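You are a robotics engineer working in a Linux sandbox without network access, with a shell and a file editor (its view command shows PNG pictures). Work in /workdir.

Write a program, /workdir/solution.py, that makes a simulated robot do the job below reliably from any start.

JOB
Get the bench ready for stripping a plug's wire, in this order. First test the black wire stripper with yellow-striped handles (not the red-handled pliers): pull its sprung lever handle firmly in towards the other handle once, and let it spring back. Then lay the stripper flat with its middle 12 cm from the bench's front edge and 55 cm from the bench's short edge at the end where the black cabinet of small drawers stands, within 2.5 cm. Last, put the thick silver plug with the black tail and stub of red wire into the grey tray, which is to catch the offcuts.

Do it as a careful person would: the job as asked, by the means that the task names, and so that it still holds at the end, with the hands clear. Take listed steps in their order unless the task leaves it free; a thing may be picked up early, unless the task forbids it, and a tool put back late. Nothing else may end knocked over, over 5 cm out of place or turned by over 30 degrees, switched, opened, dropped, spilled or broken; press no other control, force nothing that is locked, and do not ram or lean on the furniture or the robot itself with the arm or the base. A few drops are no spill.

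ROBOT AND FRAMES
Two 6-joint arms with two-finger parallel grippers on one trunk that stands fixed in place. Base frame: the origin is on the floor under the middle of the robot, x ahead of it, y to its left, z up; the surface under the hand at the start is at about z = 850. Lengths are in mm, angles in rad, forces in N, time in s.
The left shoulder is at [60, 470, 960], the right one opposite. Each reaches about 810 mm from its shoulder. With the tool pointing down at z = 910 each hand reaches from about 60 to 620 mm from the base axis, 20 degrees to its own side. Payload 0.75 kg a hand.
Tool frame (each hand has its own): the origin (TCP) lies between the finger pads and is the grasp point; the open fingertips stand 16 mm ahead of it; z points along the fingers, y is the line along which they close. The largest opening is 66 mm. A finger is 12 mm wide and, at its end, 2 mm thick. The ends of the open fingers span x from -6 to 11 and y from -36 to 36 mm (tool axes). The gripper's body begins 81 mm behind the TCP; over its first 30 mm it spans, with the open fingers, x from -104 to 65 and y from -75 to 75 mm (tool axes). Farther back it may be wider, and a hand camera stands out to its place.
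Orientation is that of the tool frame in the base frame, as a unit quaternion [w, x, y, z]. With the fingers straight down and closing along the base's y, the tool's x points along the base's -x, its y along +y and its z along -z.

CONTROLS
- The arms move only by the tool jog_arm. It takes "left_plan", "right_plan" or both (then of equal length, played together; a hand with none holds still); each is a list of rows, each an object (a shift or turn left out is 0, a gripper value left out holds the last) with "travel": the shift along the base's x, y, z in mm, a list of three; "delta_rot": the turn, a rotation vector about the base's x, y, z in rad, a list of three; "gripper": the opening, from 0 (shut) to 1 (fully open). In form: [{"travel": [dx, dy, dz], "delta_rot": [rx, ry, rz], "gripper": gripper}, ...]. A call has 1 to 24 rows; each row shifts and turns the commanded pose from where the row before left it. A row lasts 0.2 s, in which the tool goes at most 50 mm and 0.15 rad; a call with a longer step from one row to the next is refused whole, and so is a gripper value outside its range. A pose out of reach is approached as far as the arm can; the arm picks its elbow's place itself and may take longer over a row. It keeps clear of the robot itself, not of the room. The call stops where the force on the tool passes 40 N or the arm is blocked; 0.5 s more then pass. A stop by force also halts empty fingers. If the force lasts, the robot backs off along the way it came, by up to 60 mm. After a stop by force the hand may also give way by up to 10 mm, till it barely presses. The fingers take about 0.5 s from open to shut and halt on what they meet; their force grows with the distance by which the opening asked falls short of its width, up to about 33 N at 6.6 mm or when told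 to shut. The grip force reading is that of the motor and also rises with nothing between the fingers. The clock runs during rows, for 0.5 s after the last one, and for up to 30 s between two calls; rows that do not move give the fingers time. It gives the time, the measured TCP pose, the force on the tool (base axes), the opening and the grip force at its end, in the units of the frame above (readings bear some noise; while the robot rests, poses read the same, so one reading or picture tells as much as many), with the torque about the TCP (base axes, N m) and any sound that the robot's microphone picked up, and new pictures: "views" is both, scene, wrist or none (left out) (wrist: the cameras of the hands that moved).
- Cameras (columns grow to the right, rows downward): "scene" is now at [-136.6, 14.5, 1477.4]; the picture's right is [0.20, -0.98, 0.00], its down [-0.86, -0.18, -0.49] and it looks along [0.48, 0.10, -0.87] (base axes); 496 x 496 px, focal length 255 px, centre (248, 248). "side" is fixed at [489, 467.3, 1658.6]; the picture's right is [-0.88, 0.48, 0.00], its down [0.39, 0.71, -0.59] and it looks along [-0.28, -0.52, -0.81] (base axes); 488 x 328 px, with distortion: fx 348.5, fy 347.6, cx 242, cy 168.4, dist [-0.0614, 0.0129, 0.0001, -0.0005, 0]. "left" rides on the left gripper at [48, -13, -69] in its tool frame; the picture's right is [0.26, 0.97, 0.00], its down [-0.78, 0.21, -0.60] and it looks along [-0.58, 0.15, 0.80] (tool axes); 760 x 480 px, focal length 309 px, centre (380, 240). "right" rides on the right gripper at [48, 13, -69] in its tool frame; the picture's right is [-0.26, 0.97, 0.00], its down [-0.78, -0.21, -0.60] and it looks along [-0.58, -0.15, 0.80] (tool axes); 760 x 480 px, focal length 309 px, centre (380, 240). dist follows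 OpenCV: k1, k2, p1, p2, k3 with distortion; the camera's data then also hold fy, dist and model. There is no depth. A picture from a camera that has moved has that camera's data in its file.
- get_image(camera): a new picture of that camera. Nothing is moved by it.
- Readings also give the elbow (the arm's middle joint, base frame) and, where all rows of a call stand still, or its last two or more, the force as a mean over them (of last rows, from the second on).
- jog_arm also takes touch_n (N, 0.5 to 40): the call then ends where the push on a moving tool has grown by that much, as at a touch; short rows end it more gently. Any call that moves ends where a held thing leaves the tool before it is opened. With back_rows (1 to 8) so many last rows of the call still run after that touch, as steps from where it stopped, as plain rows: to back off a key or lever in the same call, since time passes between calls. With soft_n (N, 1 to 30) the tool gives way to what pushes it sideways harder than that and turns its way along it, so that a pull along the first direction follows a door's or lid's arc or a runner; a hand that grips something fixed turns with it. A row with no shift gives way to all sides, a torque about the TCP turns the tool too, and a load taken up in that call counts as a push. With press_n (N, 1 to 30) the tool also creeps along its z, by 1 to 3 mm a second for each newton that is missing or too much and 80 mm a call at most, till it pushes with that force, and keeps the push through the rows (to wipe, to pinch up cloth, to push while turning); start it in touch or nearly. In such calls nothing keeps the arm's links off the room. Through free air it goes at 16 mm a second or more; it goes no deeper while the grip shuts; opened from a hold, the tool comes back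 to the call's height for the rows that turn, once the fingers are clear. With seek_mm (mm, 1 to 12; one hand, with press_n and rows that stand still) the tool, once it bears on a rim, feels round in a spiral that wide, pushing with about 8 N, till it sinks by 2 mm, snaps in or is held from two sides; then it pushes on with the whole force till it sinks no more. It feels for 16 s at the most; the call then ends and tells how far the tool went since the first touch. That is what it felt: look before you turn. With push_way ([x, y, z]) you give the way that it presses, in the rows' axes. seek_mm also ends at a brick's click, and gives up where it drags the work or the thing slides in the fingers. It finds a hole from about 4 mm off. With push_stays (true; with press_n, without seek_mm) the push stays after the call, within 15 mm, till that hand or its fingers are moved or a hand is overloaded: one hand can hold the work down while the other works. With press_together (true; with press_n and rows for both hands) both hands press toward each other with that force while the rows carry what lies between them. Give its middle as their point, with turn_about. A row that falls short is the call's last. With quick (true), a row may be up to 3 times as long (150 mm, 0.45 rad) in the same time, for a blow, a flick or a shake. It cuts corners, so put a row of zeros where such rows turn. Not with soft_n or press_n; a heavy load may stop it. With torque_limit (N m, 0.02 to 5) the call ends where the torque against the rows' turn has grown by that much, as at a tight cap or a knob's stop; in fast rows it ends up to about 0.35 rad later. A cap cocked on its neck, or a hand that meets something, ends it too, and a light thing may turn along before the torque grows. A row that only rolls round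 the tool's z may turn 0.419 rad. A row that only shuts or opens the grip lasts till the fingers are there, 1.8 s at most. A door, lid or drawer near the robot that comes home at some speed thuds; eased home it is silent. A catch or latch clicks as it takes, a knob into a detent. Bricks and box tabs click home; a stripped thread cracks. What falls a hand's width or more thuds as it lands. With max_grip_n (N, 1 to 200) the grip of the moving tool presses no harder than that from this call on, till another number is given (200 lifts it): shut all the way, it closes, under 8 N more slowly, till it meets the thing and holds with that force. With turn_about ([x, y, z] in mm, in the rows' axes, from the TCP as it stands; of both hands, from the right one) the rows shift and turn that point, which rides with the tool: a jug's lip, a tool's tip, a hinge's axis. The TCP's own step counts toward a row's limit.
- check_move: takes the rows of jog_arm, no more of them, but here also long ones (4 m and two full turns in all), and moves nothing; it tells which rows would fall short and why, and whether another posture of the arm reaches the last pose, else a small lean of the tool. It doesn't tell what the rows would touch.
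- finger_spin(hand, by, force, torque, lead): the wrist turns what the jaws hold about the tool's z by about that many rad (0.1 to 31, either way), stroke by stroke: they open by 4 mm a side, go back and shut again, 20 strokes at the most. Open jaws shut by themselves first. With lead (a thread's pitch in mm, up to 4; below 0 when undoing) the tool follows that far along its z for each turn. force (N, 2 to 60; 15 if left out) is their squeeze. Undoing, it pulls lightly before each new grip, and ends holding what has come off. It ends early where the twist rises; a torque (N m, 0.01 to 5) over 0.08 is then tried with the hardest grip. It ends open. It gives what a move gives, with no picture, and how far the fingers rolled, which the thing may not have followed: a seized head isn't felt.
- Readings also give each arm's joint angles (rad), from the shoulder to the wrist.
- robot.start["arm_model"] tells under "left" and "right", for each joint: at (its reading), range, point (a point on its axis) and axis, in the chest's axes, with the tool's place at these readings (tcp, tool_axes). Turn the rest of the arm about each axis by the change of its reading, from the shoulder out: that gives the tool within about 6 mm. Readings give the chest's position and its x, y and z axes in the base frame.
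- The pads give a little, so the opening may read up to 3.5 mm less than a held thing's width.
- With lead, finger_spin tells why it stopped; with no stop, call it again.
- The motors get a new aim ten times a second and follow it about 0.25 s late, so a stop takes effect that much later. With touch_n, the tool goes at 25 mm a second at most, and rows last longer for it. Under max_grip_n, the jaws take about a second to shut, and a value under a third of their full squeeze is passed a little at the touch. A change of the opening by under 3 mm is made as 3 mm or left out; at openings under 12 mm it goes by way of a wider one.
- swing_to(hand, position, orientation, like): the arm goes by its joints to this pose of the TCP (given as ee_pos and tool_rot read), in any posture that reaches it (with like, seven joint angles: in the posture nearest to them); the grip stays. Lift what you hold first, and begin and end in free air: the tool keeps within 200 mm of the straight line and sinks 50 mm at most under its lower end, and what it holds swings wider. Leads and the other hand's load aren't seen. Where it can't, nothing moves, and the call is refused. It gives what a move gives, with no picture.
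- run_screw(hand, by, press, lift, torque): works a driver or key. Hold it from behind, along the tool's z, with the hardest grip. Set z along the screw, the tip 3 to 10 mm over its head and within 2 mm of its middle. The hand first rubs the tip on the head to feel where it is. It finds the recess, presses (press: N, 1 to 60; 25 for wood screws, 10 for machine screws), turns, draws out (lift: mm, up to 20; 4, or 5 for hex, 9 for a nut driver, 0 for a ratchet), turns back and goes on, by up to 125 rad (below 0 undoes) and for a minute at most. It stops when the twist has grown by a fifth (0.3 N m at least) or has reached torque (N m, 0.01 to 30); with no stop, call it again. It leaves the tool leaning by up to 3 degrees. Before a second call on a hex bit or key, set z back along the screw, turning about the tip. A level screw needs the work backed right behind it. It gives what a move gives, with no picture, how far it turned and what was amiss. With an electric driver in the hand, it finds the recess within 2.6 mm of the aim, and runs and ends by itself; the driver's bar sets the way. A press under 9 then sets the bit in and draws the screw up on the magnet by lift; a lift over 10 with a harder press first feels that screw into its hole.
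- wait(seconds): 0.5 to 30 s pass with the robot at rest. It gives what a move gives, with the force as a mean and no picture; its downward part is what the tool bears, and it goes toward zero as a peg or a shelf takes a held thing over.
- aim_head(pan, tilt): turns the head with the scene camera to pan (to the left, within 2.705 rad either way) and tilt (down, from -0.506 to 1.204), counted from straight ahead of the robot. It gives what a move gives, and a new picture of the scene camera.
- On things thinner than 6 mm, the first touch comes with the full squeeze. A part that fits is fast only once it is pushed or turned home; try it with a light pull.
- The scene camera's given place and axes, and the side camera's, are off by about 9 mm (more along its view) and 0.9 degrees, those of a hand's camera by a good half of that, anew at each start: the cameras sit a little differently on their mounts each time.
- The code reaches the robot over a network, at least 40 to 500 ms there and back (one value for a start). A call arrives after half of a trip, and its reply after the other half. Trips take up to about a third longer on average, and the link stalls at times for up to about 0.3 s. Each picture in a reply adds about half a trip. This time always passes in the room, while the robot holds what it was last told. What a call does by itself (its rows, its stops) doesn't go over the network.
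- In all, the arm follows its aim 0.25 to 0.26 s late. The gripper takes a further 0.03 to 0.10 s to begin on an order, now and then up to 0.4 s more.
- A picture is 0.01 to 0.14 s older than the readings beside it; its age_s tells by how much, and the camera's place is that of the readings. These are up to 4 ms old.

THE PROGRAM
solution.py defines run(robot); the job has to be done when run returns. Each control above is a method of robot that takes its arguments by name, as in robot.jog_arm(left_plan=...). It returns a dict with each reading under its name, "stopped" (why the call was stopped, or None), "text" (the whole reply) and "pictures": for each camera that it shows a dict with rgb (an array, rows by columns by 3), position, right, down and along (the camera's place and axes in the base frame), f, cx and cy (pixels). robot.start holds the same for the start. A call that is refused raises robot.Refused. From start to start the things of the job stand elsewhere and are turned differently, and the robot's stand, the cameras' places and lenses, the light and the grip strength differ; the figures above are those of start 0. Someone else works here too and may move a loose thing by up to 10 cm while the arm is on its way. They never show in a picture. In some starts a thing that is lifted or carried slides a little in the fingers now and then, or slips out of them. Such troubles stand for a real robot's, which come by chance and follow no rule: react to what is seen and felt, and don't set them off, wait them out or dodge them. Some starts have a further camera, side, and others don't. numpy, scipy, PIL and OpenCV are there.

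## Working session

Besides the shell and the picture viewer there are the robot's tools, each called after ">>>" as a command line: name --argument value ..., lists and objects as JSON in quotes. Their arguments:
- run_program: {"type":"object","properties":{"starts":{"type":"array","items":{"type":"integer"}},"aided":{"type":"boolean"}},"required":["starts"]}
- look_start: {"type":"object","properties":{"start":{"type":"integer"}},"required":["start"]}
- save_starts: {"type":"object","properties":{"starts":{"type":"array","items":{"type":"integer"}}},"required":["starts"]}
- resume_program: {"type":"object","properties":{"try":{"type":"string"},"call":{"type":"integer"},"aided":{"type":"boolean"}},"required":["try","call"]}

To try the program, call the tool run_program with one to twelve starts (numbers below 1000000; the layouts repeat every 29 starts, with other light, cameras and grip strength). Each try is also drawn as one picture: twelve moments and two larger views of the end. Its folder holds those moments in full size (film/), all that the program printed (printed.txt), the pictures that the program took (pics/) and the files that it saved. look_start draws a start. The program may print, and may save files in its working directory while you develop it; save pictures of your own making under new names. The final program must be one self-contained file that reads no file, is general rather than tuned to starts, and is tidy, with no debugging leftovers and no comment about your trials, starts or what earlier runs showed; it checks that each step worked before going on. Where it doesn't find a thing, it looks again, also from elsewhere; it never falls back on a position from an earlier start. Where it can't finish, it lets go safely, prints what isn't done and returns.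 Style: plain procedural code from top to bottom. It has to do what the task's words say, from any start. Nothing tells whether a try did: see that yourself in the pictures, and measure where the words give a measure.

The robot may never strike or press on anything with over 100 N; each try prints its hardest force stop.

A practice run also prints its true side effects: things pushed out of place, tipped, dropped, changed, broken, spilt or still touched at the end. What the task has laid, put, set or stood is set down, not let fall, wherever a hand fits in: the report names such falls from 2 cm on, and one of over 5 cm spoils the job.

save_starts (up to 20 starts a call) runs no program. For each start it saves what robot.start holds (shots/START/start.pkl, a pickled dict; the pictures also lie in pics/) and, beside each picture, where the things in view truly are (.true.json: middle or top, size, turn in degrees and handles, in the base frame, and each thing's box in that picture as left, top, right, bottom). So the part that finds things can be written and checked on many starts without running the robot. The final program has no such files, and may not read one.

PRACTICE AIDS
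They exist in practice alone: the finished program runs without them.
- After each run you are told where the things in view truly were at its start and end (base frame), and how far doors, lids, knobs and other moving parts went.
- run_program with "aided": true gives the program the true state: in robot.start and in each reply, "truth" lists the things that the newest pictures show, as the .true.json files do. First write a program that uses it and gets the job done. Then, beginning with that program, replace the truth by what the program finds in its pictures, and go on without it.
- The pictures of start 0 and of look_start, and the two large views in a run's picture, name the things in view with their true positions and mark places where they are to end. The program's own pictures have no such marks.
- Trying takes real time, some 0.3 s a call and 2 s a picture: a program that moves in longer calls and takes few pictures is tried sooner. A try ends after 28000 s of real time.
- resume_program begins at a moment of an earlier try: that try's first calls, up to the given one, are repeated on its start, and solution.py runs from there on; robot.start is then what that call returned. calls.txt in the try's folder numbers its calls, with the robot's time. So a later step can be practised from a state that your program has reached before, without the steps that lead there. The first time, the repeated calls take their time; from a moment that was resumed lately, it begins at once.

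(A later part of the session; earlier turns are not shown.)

>>> run_program --starts '[24,11,21,6,15,33]' --aided true

```text
start 24: the program ran to its end; ended at 210 s after 138 calls; force stops 0; side effects: none; picture: runs/008_start24/film.png
truly, at the start (base frame, mm): wire stripper lever middle [297.0, 260.0, 857.0], turned to -0.0 degrees (shut 0.0, open 11.0); wire stripper middle [318.0, 252.0, 856.0], turned -90.0 degrees; workbench front strip top [410.0, -300.0, 850.0], turned -90.0 degrees; xlr plug middle [532.0, 8.0, 858.0], turned 80.0 degrees; grey scrap tray top [450.0, -250.0, 851.0], turned -90.0 degrees; grey scrap tray middle [450.0, -250.0, 862.0], turned -90.0 degrees; usb plug middle [629.0, -179.0, 854.0], turned 52.0 degrees; battery tester middle [610.0, 230.0, 861.0], turned -90.0 degrees
truly, at the end (base frame, mm): wire stripper lever middle [370.0, 49.0, 857.0], turned to -0.0 degrees (shut 0.0, open 11.0); wire stripper middle [392.0, 45.0, 856.0], turned -82.0 degrees; workbench front strip top [410.0, -300.0, 850.0], turned -90.0 degrees; xlr plug middle [433.0, -256.0, 860.0], turned 78.0 degrees; grey scrap tray top [444.0, -251.0, 851.0], turned -90.0 degrees; grey scrap tray middle [444.0, -251.0, 862.0], turned -90.0 degrees; sponge middle [600.0, 370.0, 866.0]; new brass piezo disc middle [555.0, -630.0, 850.0], turned -90.0 degrees; battery tester middle [610.0, 230.0, 861.0], turned -90.0 degrees; small jack plug middle [658.0, -334.0, 855.0], turned -97.0 degrees
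truly, parts that move: wire stripper lever turns from 0 (shut) to 11 (open) degrees: -0 at the start, -0 to 11 on the way, -0 at the end; sprung tester contact slides from 0 (shut) to 3 (open) mm: -0 at the start, -0 to -0 on the way, -0 at the end; pliers arm turns from 0 (shut) to 30 (open) degrees: -0 at the start, -0 to -0 on the way, -0 at the end; recorder record key slides from 0 (shut) to 1 (open) mm: -0 at the start, -0 to -0 on the way, -0 at the end; recorder power key slides from 0 (shut) to 1 (open) mm: -0 at the start, -0 to -0 on the way, -0 at the end; recorder file key slides from 0 (shut) to 1 (open) mm: -0 at the start, -0 to -0 on the way, -0 at the end; recorder gain minus key slides from 0 (shut) to 1 (open) mm: -0 at the start, -0 to -0 on the way, -0 at the end; recorder mark key slides from 0 (shut) to 1 (open) mm: -0 at the start, -0 to -0 on the way, -0 at the end

start 11: the program ran to its end; ended at 208 s after 91 calls; force stops 1, the hardest at 49 N; side effects: none; picture: runs/008_start11/film.png
truly, at the start (base frame, mm): wire stripper lever middle [320.0, 199.0, 857.0], turned to -0.0 degrees (shut 0.0, open 11.0); wire stripper middle [341.0, 191.0, 856.0], turned -90.0 degrees; workbench front strip top [360.0, -350.0, 850.0], turned -90.0 degrees; xlr plug middle [294.0, -270.0, 858.0], turned -102.0 degrees; grey scrap tray top [400.0, -300.0, 851.0], turned -90.0 degrees; grey scrap tray middle [400.0, -300.0, 862.0], turned -90.0 degrees; usb plug middle [579.0, -229.0, 854.0], turned 52.0 degrees; mini usb plug middle [605.0, -313.0, 854.0], turned -16.0 degrees; small jack plug middle [608.0, -384.0, 855.0], turned -97.0 degrees; usb lead middle [644.0, -190.0, 853.0]; sprung tester contact middle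 [540.0, 205.0, 868.0], slid to -0.0 (shut 0.0, open 3.0); small clear bag middle [647.0, -246.0, 850.0], its own corners [[614.0, -199.0, 850.0], [617.0, -295.0, 850.0], [679.0, -294.0, 850.0], [676.0, -198.0, 850.0]], 100% lying open; pliers arm middle [627.0, -112.0, 854.0], turned to -0.0 degrees (shut 0.0, open 30.0); battery tester middle [560.0, 180.0, 861.0], turned -90.0 degrees; long-nose pliers middle [651.0, -96.0, 854.0], turned -90.0 degrees; soldering iron middle [661.0, -115.0, 871.0], turned 137.0 degrees
truly, at the end (base frame, mm): wire stripper lever middle [243.0, 194.0, 857.0], turned to -0.0 degrees (shut 0.0, open 11.0); wire stripper middle [261.0, 181.0, 856.0], turned -106.0 degrees; workbench front strip top [360.0, -350.0, 850.0], turned -90.0 degrees; xlr plug middle [294.0, -270.0, 858.0], turned -102.0 degrees; grey scrap tray top [400.0, -300.0, 851.0], turned -90.0 degrees; grey scrap tray middle [400.0, -300.0, 862.0], turned -90.0 degrees; sponge middle [550.0, 320.0, 866.0]; small jack plug middle [608.0, -384.0, 855.0], turned -97.0 degrees; mini usb plug middle [605.0, -313.0, 854.0], turned -16.0 degrees; sprung tester contact middle [540.0, 205.0, 868.0], slid to -0.0 (shut 0.0, open 3.0); usb plug middle [579.0, -229.0, 854.0], turned 52.0 degrees; green battery cell middle [665.0, 452.0, 859.0], turned 0.0 degrees; purple battery cell middle [665.0, 422.0, 859.0], turned 0.0 degrees; white battery cell middle [665.0, 392.0, 859.0], turned 0.0 degrees; blue parts tray middle [665.0, 410.0, 861.0], turned -90.0 degrees; battery tester middle [560.0, 180.0, 861.0], turned -90.0 degrees
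truly, parts that move: wire stripper lever turns from 0 (shut) to 11 (open) degrees: -0 at the start, -0 to 0.8 on the way, -0 at the end; sprung tester contact slides from 0 (shut) to 3 (open) mm: -0 at the start, -0 to -0 on the way, -0 at the end; pliers arm turns from 0 (shut) to 30 (open) degrees: -0 at the start, -0 to -0 on the way, -0 at the end; middle middle small parts cabinet drawer slides from 0 (shut) to 125 (open) mm: 0 at the start, 0 to 0 on the way, 0 at the end; top middle small parts cabinet drawer slides from 0 (shut) to 125 (open) mm: 0 at the start, 0 to 0 on the way, 0 at the end; middle right small parts cabinet drawer slides from 0 (shut) to 125 (open) mm: 0 at the start, 0 to 0 on the way, 0 at the end

start 21: the program ran to its end; ended at 215 s after 130 calls; force stops 0; side effects: none; picture: runs/008_start21/film.png
truly, at the start (base frame, mm): wire stripper lever middle [376.0, 249.0, 857.0], turned to -0.0 degrees (shut 0.0, open 11.0); wire stripper middle [397.0, 241.0, 856.0], turned -90.0 degrees; workbench front strip top [360.0, -300.0, 850.0], turned -90.0 degrees; xlr plug middle [475.0, -50.0, 858.0], turned -63.0 degrees; grey scrap tray top [400.0, -250.0, 851.0], turned -90.0 degrees; grey scrap tray middle [400.0, -250.0, 862.0], turned -90.0 degrees; sprung tester contact middle [540.0, 255.0, 868.0], slid to -0.0 (shut 0.0, open 3.0); sponge middle [550.0, 370.0, 866.0]; battery tester middle [560.0, 230.0, 861.0], turned -90.0 degrees; usb plug middle [579.0, -179.0, 854.0], turned 52.0 degrees; pliers arm middle [627.0, -62.0, 854.0], turned to -0.0 degrees (shut 0.0, open 30.0); mini usb plug middle [605.0, -263.0, 854.0], turned -16.0 degrees; usb lead middle [644.0, -140.0, 853.0]; small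 clear bag middle [647.0, -196.0, 850.0], its own corners [[614.0, -149.0, 850.0], [617.0, -245.0, 850.0], [679.0, -244.0, 850.0], [676.0, -148.0, 850.0]], 100% lying open; long-nose pliers middle [651.0, -46.0, 854.0], turned -90.0 degrees; white battery cell middle [665.0, 442.0, 859.0], turned 0.0 degrees
truly, at the end (base frame, mm): wire stripper lever middle [321.0, 50.0, 857.0], turned to -0.0 degrees (shut 0.0, open 11.0); wire stripper middle [343.0, 47.0, 856.0], turned -78.0 degrees; workbench front strip top [360.0, -300.0, 850.0], turned -90.0 degrees; xlr plug middle [402.0, -266.0, 861.0], turned -100.0 degrees; grey scrap tray top [400.0, -250.0, 851.0], turned -90.0 degrees; grey scrap tray middle [400.0, -250.0, 862.0], turned -90.0 degrees; sponge middle [550.0, 370.0, 866.0]; new brass piezo disc middle [505.0, -630.0, 850.0], turned -90.0 degrees; sprung tester contact middle [540.0, 255.0, 868.0], slid to -0.0 (shut 0.0, open 3.0); small jack plug middle [608.0, -334.0, 855.0], turned -97.0 degrees; battery tester middle [560.0, 230.0, 861.0], turned -90.0 degrees; mini usb plug middle [605.0, -263.0, 854.0], turned -16.0 degrees; blue parts tray middle [665.0, 460.0, 861.0], turned -90.0 degrees; usb plug middle [579.0, -179.0, 854.0], turned 52.0 degrees; brass tip cleaner middle [525.0, -760.0, 859.0], turned -90.0 degrees; tip cleaner tray middle [525.0, -760.0, 854.0], turned -90.0 degrees
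truly, parts that move: wire stripper lever turns from 0 (shut) to 11 (open) degrees: -0 at the start, -0 to 11 on the way, -0 at the end; sprung tester contact slides from 0 (shut) to 3 (open) mm: -0 at the start, -0 to -0 on the way, -0 at the end; pliers arm turns from 0 (shut) to 30 (open) degrees: -0 at the start, -0 to -0 on the way, -0 at the end; recorder power key slides from 0 (shut) to 1 (open) mm: -0 at the start, -0 to -0 on the way, -0 at the end; recorder file key slides from 0 (shut) to 1 (open) mm: -0 at the start, -0 to -0 on the way, -0 at the end; recorder gain minus key slides from 0 (shut) to 1 (open) mm: -0 at the start, -0 to -0 on the way, -0 at the end; recorder mark key slides from 0 (shut) to 1 (open) mm: -0 at the start, -0 to -0 on the way, -0 at the end; recorder erase key slides from 0 (shut) to 1 (open) mm: -0 at the start, -0 to -0 on the way, -0 at the end

start 6: the program ran to its end; ended at 377 s after 314 calls; force stops 0; side effects: none; picture: runs/008_start6/film.png
truly, at the start (base frame, mm): wire stripper lever middle [416.0, 321.0, 857.0], turned to -0.0 degrees (shut 0.0, open 11.0); wire stripper middle [437.0, 313.0, 856.0], turned -90.0 degrees; workbench front strip top [360.0, -250.0, 850.0], turned -90.0 degrees; xlr plug middle [345.0, -32.0, 858.0], turned -53.0 degrees; grey scrap tray top [400.0, -200.0, 851.0], turned -90.0 degrees; grey scrap tray middle [400.0, -200.0, 862.0], turned -90.0 degrees; sprung tester contact middle [540.0, 305.0, 868.0], slid to -0.0 (shut 0.0, open 3.0); battery tester middle [560.0, 280.0, 861.0], turned -90.0 degrees; usb plug middle [579.0, -129.0, 854.0], turned 52.0 degrees; pliers arm middle [627.0, -12.0, 854.0], turned to -0.0 degrees (shut 0.0,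 open 30.0); sponge middle [550.0, 420.0, 866.0]; usb lead middle [644.0, -90.0, 853.0]; long-nose pliers middle [651.0, 4.0, 854.0], turned -90.0 degrees; mini usb plug middle [605.0, -213.0, 854.0], turned -16.0 degrees; small clear bag middle [647.0, -147.0, 850.0], its own corners [[614.0, -99.0, 850.0], [617.0, -195.0, 850.0], [679.0, -194.0, 850.0], [676.0, -98.0, 850.0]], 100% lying open; soldering iron middle [661.0, -15.0, 871.0], turned 137.0 degrees
truly, at the end (base frame, mm): wire stripper lever middle [315.0, 102.0, 857.0], turned to -0.0 degrees (shut 0.0, open 11.0); wire stripper middle [338.0, 99.0, 856.0], turned -79.0 degrees; workbench front strip top [360.0, -250.0, 850.0], turned -90.0 degrees; xlr plug middle [377.0, -205.0, 860.0], turned -86.0 degrees; grey scrap tray top [400.0, -200.0, 851.0], turned -90.0 degrees; sponge middle [550.0, 420.0, 866.0]; new brass piezo disc middle [505.0, -580.0, 850.0], turned -90.0 degrees; grey scrap tray middle [400.0, -200.0, 862.0], turned -90.0 degrees; battery tester middle [560.0, 280.0, 861.0], turned -90.0 degrees; brass tip cleaner middle [525.0, -710.0, 859.0], turned -90.0 degrees; small jack plug middle [608.0, -284.0, 855.0], turned -97.0 degrees; tip cleaner tray middle [525.0, -710.0, 854.0], turned -90.0 degrees; blue parts tray middle [665.0, 510.0, 861.0], turned -90.0 degrees; mini usb plug middle [605.0, -213.0, 854.0], turned -16.0 degrees; soldering iron cord middle [700.0, -462.0, 856.0]
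truly, parts that move: wire stripper lever turns from 0 (shut) to 11 (open) degrees: -0 at the start, -0 to 11 on the way, -0 at the end; sprung tester contact slides from 0 (shut) to 3 (open) mm: -0 at the start, -0 to -0 on the way, -0 at the end; pliers arm turns from 0 (shut) to 30 (open) degrees: -0 at the start, -0 to -0 on the way, -0 at the end; recorder record key slides from 0 (shut) to 1 (open) mm: -0 at the start, -0 to -0 on the way, -0 at the end; recorder power key slides from 0 (shut) to 1 (open) mm: -0 at the start, -0 to -0 on the way, -0 at the end; recorder file key slides from 0 (shut) to 1 (open) mm: -0 at the start, -0 to -0 on the way, -0 at the end; recorder gain minus key slides from 0 (shut) to 1 (open) mm: -0 at the start, -0 to -0 on the way, -0 at the end; recorder mark key slides from 0 (shut) to 1 (open) mm: -0 at the start, -0 to -0 on the way, -0 at the end

start 15: the program ran to its end; ended at 329 s after 232 calls; force stops 0; side effects: none; picture: runs/008_start15/film.png
truly, at the start (base frame, mm): wire stripper lever middle [395.0, 213.0, 857.0], turned to -0.0 degrees (shut 0.0, open 11.0); wire stripper middle [416.0, 205.0, 856.0], turned -90.0 degrees; workbench front strip top [410.0, -350.0, 850.0], turned -90.0 degrees; xlr plug middle [342.0, -132.0, 858.0], turned 89.0 degrees; grey scrap tray top [450.0, -300.0, 851.0], turned -90.0 degrees; grey scrap tray middle [450.0, -300.0, 862.0], turned -90.0 degrees; usb plug middle [629.0, -229.0, 854.0], turned 52.0 degrees; sprung tester contact middle [590.0, 205.0, 868.0], slid to -0.0 (shut 0.0, open 3.0); battery tester middle [610.0, 180.0, 861.0], turned -90.0 degrees; mini usb plug middle [655.0, -313.0, 854.0], turned -16.0 degrees; pliers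 arm middle [677.0, -112.0, 854.0], turned to -0.0 degrees (shut 0.0, open 30.0); usb lead middle [694.0, -190.0, 853.0]; sponge middle [600.0, 320.0, 866.0]; small clear bag middle [697.0, -247.0, 850.0], its own corners [[664.0, -199.0, 850.0], [667.0, -295.0, 850.0], [729.0, -294.0, 850.0], [726.0, -198.0, 850.0]], 100% lying open; long-nose pliers middle [701.0, -96.0, 854.0], turned -90.0 degrees; small jack plug middle [658.0, -384.0, 855.0], turned -97.0 degrees
truly, at the end (base frame, mm): wire stripper lever middle [375.0, -4.0, 857.0], turned to -0.0 degrees (shut 0.0, open 11.0); wire stripper middle [398.0, -6.0, 856.0], turned -76.0 degrees; workbench front strip top [410.0, -350.0, 850.0], turned -90.0 degrees; xlr plug middle [342.0, -132.0, 858.0], turned 89.0 degrees; grey scrap tray top [450.0, -300.0, 851.0], turned -90.0 degrees; grey scrap tray middle [450.0, -300.0, 862.0], turned -90.0 degrees; sponge middle [600.0, 320.0, 866.0]; new brass piezo disc middle [555.0, -680.0, 850.0], turned -90.0 degrees; small jack plug middle [658.0, -384.0, 855.0], turned -97.0 degrees; mini usb plug middle [655.0, -313.0, 854.0], turned -16.0 degrees; usb plug middle [629.0, -229.0, 854.0], turned 52.0 degrees
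truly, parts that move: wire stripper lever turns from 0 (shut) to 11 (open) degrees: -0 at the start, -0 to 11 on the way, -0 at the end; sprung tester contact slides from 0 (shut) to 3 (open) mm: -0 at the start, -0 to -0 on the way, -0 at the end; pliers arm turns from 0 (shut) to 30 (open) degrees: -0 at the start, -0 to -0 on the way, -0 at the end

start 33: the program ran to its end; ended at 134 s after 96 calls; force stops 0; side effects: none; picture: runs/008_start33/film.png
truly, at the start (base frame, mm): wire stripper lever middle [380.0, 240.0, 857.0], turned to -0.0 degrees (shut 0.0, open 11.0); wire stripper middle [401.0, 232.0, 856.0], turned -90.0 degrees; workbench front strip top [360.0, -300.0, 850.0], turned -90.0 degrees; xlr plug middle [267.0, -111.0, 858.0], turned -138.0 degrees; grey scrap tray top [400.0, -250.0, 851.0], turned -90.0 degrees; grey scrap tray middle [400.0, -250.0, 862.0], turned -90.0 degrees; usb plug middle [579.0, -179.0, 854.0], turned 52.0 degrees; sprung tester contact middle [540.0, 255.0, 868.0], slid to -0.0 (shut 0.0, open 3.0); battery tester middle [560.0, 230.0, 861.0], turned -90.0 degrees; pliers arm middle [627.0, -62.0, 854.0], turned to -0.0 degrees (shut 0.0, open 30.0); usb lead middle [644.0, -140.0, 853.0]; mini usb plug middle [605.0, -263.0, 854.0], turned -16.0 degrees; long-nose pliers middle [651.0, -46.0, 854.0], turned -90.0 degrees; small clear bag middle [647.0, -197.0, 850.0], its own corners [[614.0, -149.0, 850.0], [617.0, -245.0, 850.0], [679.0, -244.0, 850.0], [676.0, -148.0, 850.0]], 100% lying open; sponge middle [550.0, 370.0, 866.0]
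truly, at the end (base frame, mm): wire stripper lever middle [313.0, 49.0, 857.0], turned to -0.0 degrees (shut 0.0, open 11.0); wire stripper middle [335.0, 49.0, 856.0], turned -72.0 degrees; workbench front strip top [360.0, -300.0, 850.0], turned -90.0 degrees; xlr plug middle [394.0, -259.0, 860.0], turned -81.0 degrees; grey scrap tray top [398.0, -252.0, 851.0], turned -90.0 degrees; grey scrap tray middle [398.0, -252.0, 862.0], turned -90.0 degrees; sponge middle [550.0, 370.0, 866.0]; new brass piezo disc middle [505.0, -630.0, 850.0], turned -90.0 degrees; small jack plug middle [608.0, -334.0, 855.0], turned -97.0 degrees; battery tester middle [560.0, 230.0, 861.0], turned -90.0 degrees; mini usb plug middle [605.0, -263.0, 854.0], turned -16.0 degrees; white battery cell middle [665.0, 442.0, 859.0], turned 0.0 degrees; purple battery cell middle [665.0, 472.0, 859.0], turned 0.0 degrees; blue parts tray middle [665.0, 460.0, 861.0], turned -90.0 degrees; green battery cell middle [665.0, 502.0, 859.0], turned 0.0 degrees; brass tip cleaner middle [525.0, -760.0, 859.0], turned -90.0 degrees
truly, parts that move: wire stripper lever turns from 0 (shut) to 11 (open) degrees: -0 at the start, -0 to 11 on the way, -0 at the end; sprung tester contact slides from 0 (shut) to 3 (open) mm: -0 at the start, -0 to -0 on the way, -0 at the end; pliers arm turns from 0 (shut) to 30 (open) degrees: -0 at the start, -0 to -0 on the way, -0 at the end; recorder record key slides from 0 (shut) to 1 (open) mm: -0 at the start, -0 to -0 on the way, -0 at the end; recorder power key slides from 0 (shut) to 1 (open) mm: -0 at the start, -0 to -0 on the way, -0 at the end; recorder file key slides from 0 (shut) to 1 (open) mm: -0 at the start, -0 to -0 on the way, -0 at the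 end; recorder gain minus key slides from 0 (shut) to 1 (open) mm: -0 at the start, -0 to -0 on the way, -0 at the end; recorder mark key slides from 0 (shut) to 1 (open) mm: -0 at the start, -0 to -0 on the way, -0 at the end
```

```bash
cd /workdir && python sm.py 008 | cut -c1-330; sed -n 1,75p runs/008_start11/trace.txt | cut -c1-150
```

```text
== runs/008_start6 ['True']
  shifts ['[ -92 -213    0        ]', '[ -87 -203     0        ]', '[ 7 -3   0        ]'] ends ['ends [[ 35.  25.   0.]'] scenes 4 looks 60
   l wmax 518 Fmax 23 held z [0, 2, 20, 0, 2, 14, 21, 27, 31, 20, 22, 22, 18, 9, 1] sq ['47.6/29']
   r wmax 563 Fmax 23 held z [0, 14, 32, 40, 43, 39, 39, 39, 49, 35, 37, 36, 30, 22, 14, 4, 0, 0, 15, 31, 38, 45, 40, 38, 39, 48, 36, 37, 37, 30, 20, 12, 2, 0, 0, 15, 31, 35, 47, 38, 39, 39, 48, 38, 36, 34, 30, 20, 12, 4, 0, 1, 14, 34, 44, 43, 41, 40, 50, 38, 37, 38, 27, 20, 11, 4, 3, 2, 0, 18, 32, 38, 42, 40, 37, 39, 48, 37, 37
    ! l t58 [394.3 289.3 892.2] [-82.   2.   3.] err [4.7 2.  4.4] w403 F2 Fz-1 o0.0 g22 stopped in row 3 (left hand): the held thing left the tool; the commanded pose is now the measured one 
    ! r t365 [ 378.2 -176.1  904.8] [97. -0.  0.] err [ 0.7 -0.6 11.2] w457 F6 Fz-2 o0.0 g22 stopped in row 1 (right hand): the held thing left the tool; the commanded pose is now the measured one 
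   fits [0.61, 0.72, 0.89, 0.92]
== runs/008_start11 ['False']
  shifts [] ends [] scenes 6 looks 34
   l wmax 563 Fmax 35 held z None sq []
   r wmax 403 Fmax 13 held z None sq []
   fits [0.33, 0.36, 0.39, 0.42]
== runs/008_start15 ['False']
  shifts ['[ -20 -209    0        ]', '[-103 -225    0        ]', '[ -99 -210    0        ]', '[ -96 -199    0        ]', '[ -97 -202    0        ]', '[ -96 -187    0        ]', '[-59  -7   0        ]', '[50  0   0        ]', '[-51   1   0        ]'] ends [] scenes 2 looks 54
   l wmax 556 Fmax 27 held z [0, 14, 0, 13, 20, 34, 30, 21, 20, 12, 5, 1, -2, 2, 12, 16, 22, 22, 15, 11, 11, 6, 1, -2, -2, 10, 20, 43, 26, 17, 11, 1, -2, -2, 1, 6, 14] sq ['47.3/32']
   r wmax 406 Fmax 14 held z None sq []
    ! l t147 [460.8 189.  892.4] [-46.   3. -10.] err [22.2 40.3  2.5] w472 F4 Fz1 o0.0 g26 stopped in row 1 (left hand): the held thing left the tool; the commanded pose is now the measured one 
    ! l t322 [361.3   3.5 892.1] [-79.   2. -11.] err [49.2 -2.   4.5] w534 F1 Fz-1 o0.0 g22 stopped in row 1 (left hand): the held thing left the tool; the commanded pose is now the measured one 
   fits [0.78, 0.89, 0.94, 0.94]
== runs/008_start21 ['False']
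  shifts ['[ -50 -194    0        ]', '[ 2 -2  0        ]'] ends [] scenes 7 looks 34
   l wmax 531 Fmax 21 held z [0, 2, 17, 36, 22, 20, 21, 16, 8, 1] sq ['47.5/33']
   r wmax 549 Fmax 25 held z [0, 10, 26, 38, 46, 43, 40, 42, 40, 48, 28, 22, 15, 6, 3] sq []
   fits [0.89, 0.94, 0.94, 0.94]
== runs/008_start24 ['False']
  shifts ['[  78 -207    0        ]', '[ 2 -1  0        ]'] ends [] scenes 7 looks 36
   l wmax 541 Fmax 23 held z [0, 7, 19, 31, 22, 22, 20, 20, 17, 9, 0] sq ['46.4/26']
   r wmax 555 Fmax 27 held z [0, 3, 34, 47, 42, 41, 40, 41, 40, 40, 37, 30, 24, 15, 9, 7, 7] sq []
   fits [0.78, 0.92, 0.97, 1.0]
== runs/008_start33 ['True']
  shifts ['[ -57 -183    0        ]', '[ 8 -2  0        ]'] ends ['ends [[ 33.  12.   0.]'] scenes 4 looks 21
   l wmax 532 Fmax 21 held z [0, 2, 18, 37, 22, 21, 21, 14, 8, 1] sq ['46.9/33']
   r wmax 481 Fmax 19 held z [0, 15, 36, 44, 38, 40, 39, 45, 28, 23, 14, 4, 2] sq []
   fits [0.75, 0.94, 0.94, 1.0]
l t3 [ 310.3  448.  1072.6] [ 0. -1.  1.] err [0.2 1.6 2.6] w402 F15 Fz8 o66.0 g0  
r t5 [ 314.4 -444.8 1070.4] [-0.  0.  0.] err [4.3 1.8 0.4] w403 F13 Fz4 o66.0 g0  
  scene 0
  edge 3.1 295.0 0.6 332.0 0.77
  edge 1.6 569.0 0.66 569.0 0.66
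  scene 1
  guess [322. 180.] 0.47
l t13 [ 336.   272.6 1027.8] [-100.   -1.   -1.] err [-4.5  3.4  1.8] w434 F14 Fz-5 o66.0 g0  
  look 2
  see [334. 172.] 76 {'score': 0.35, 'dark': 0.34, 'shaded': 0.36, 'yellow': 0.34}
  fit 0.94 [334.6 170.2 843.3] [76.5 -2.1 -3.1]
l t16 [356.3 240.9 952. ] [-103.    1.   -1.] err [ 2.  -2.7  4.3] w417 F6 Fz6 o66.0 g0  
  look 3
  see [329. 168.] 76 {'score': 0.34, 'dark': 0.33, 'shaded': 0.36, 'yellow': 0.32}
  fit 0.97 [328.2 166.4 844.2] [76.  -3.7 -2.9]
l t19 [346.1 230.5 899.1] [-104.   -0.    0.] err [0.  0.6 0.6] w399 F7 Fz6 o66.0 g0  
  look 4
  see [300. 206.] -136 {'score': 0.09, 'dark': 0.28, 'shaded': -0.0, 'yellow': -0.0}
  see [288. 152.] 52 {'score': 0.04, 'dark': -0.06, 'shaded': 0.12, 'yellow': 0.06}
  see [362. 206.] -156 {'score': 0.02, 'dark': -0.05, 'shaded': 0.13, 'yellow': -0.01}
l t23 [ 350.9  252.8 1005.4] [-104.   -2.    1.] err [ -1.1  -1.4 -18.1] w444 F9 Fz-9 o66.0 g0  
  look 5
  see [230. 280.] 88 {'score': 0.25, 'dark': 0.87, 'shaded': -0.06, 'yellow': -0.06}
  see [232. 116.] 80 {'score': 0.2, 'dark': 0.54, 'shaded': 0.31, 'yellow': -0.24}
  see [270. 180.] 60 {'score': 0.2, 'dark': 0.26, 'shaded': 0.48, 'yellow': -0.13}
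  guess [538. 118.] 0.24
l t26 [ 543.1  281.3 1021.6] [-95.   5. -24.] err [-2.4  0.9 10. ] w544 F22 Fz-7 o66.0 g0  
  look 6
  see [490. 174.] 8 {'score': 0.26, 'dark': -0.34, 'shaded': 0.53, 'yellow': 0.6}
  fit 0.42 [490.4 188.  864.2] [ 8.2 -4.2  1.1]
  see [486. 224.] -12 {'score': 0.23, 'dark': -0.34, 'shaded': 0.46, 'yellow': 0.58}
  see [638. 138.] -176 {'score': 0.21, 'dark': -0.1, 'shaded': 0.36, 'yellow': 0.38}
  guess [488. 225.] 0.23
l t32 [ 493.   221.5 1025.7] [-12.   1.  -9.] err [ 0.6 -0.2  1.4] w540 F21 Fz-7 o66.0 g0  
  look 7
  see [496. 211.] -16 {'score': 0.24, 'dark': -0.36, 'shaded': 0.5, 'yellow': 0.59}
  see [562.  97.] 92 {'score': 0.24, 'dark': -0.32, 'shaded': 0.45, 'yellow': 0.59}
  see [494. 155.] 8 {'score': 0.23, 'dark': -0.36, 'shaded': 0.47, 'yellow': 0.57}
l t37 [ 316.4  442.5 1071.5] [0. 0. 0.] err [ 6.3 -3.9  1.5] w404 F14 Fz5 o66.0 g0  
  scene 8
  guess [240. 178.] 0.51
l t44 [ 286.9  255.4 1027.3] [-124.   -1.   -1.] err [-5.8  3.7  1.3] w414 F13 Fz-5 o66.0 g0  
  look 9
  see [252. 168.] 56 {'score': 0.28, 'dark': 0.32, 'shaded': 0.31, 'yellow': 0.2}
  fit 0.94 [248.7 166.1 842.1] [55.4 -1.3 -3.6]
l t47 [295.7 226.2 953.2] [-125.    1.   -0.] err [ 2.2 -1.1  6.2] w389 F6 Fz6 o66.0 g0  
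  look 10
  see [247. 164.] 56 {'score': 0.26, 'dark': 0.36, 'shaded': 0.31, 'yellow': 0.11}
  fit 0.83 [240.8 162.2 842.1] [54.3 -1.5 -3. ]
l t50 [281.9 214.  898.1] [-125.    0.    0.] err [ 0.9 -0.5  1.7] w364 F7 Fz6 o66.0 g0  
  look 11
  see [241. 160.] 56 {'score': 0.27, 'dark': 0.37, 'shaded': 0.3, 'yellow': 0.14}
  fit 0.81 [235.7 158.6 843.8] [54.  -4.4 -2.6]
l t54 [269.6 205.6 883.1] [-126.    3.    2.] err [-0.8  0.4 -4.6] w350 F8 Fz2 o66.0 g0  
l t54 [270.6 204.5 878.4] [-126.    5.    3.] err [ 0.2 -0.7  4.3] w345 F7 Fz6 o66.0 g0  
l t56 [269.9 205.  869.7] [-126.    5.    2.] err [-0.5 -0.2  0.3] w342 F7 Fz7 o66.0 g0  
l t56 [270.  205.4 867.3] [-126.    5.    3.] err [-0.4  0.2  3.3] w342 F18 Fz13 o66.0 g0  
l t57 [270.  205.4 867.3] [-126.    5.    3.] err [-0.4  0.2  3.3] w342 F25 Fz23 o66.0 g0  
l t58 [270.1 205.4 867.2] [-126.    5.    3.] err [-0.3  0.2  3.2] w342 F35 Fz32 o66.0 g0  
  look 12
  see [236. 155.] 56 {'score': 0.3, 'dark': 0.38, 'shaded': 0.35, 'yellow': 0.17}
  fit 0.78 [232.7 156.4 847.3] [53.4 -3.8 -2.3]
l t61 [270.1 205.1 867.3] [-126.    4.    2.] err  w342 F7 Fz1 o61.4 g0 stopped in row 1 (left hand): the force on the tool passed its limit at 49 N (
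l t63 [268.5 206.3 867. ] [-126.    4.    3.] err  w342 F5 Fz2 o66.0 g0  
l t64 [266.4 209.  908.6] [-126.    2.    3.] err [ -2.1   2.7 -11.4] w359 F10 Fz-10 o66.0 g0  
l t65 [268.5 205.7 920.1] [-126.    4.    3.] err [ 0.  -0.6  0.1] w363 F10 Fz-10 o66.0 g0  
l t67 [ 292.5  226.7 1021.4] [-125.    0.    0.] err [ 1.8 -4.3 -1.3] w426 F8 Fz-7 o66.0 g0  
  look 13
  see [256. 161.] 64 {'score': 0.29, 'dark': 0.27, 'shaded': 0.37, 'yellow': 0.23}
  fit 0.92 [250.2 161.1 842.3] [60.9 -1.2 -2.6]
l t70 [289.3 226.7 963.7] [-119.    2.   -1.] err [ 0.2  0.3 17.6] w385 F7 Fz6 o66.0 g0  
  look 14
  see [250. 159.] 64 {'score': 0.24, 'dark': 0.29, 'shaded': 0.27, 'yellow': 0.17}
  see [290. 129.] 60 {'score': 0.02, 'dark': -0.12, 'shaded': 0.15, 'yellow': 0.04}
  see [222. 201.] 68 {'score': -0.0, 'dark': 0.25, 'shaded': 0.06, 'yellow': -0.32}
```

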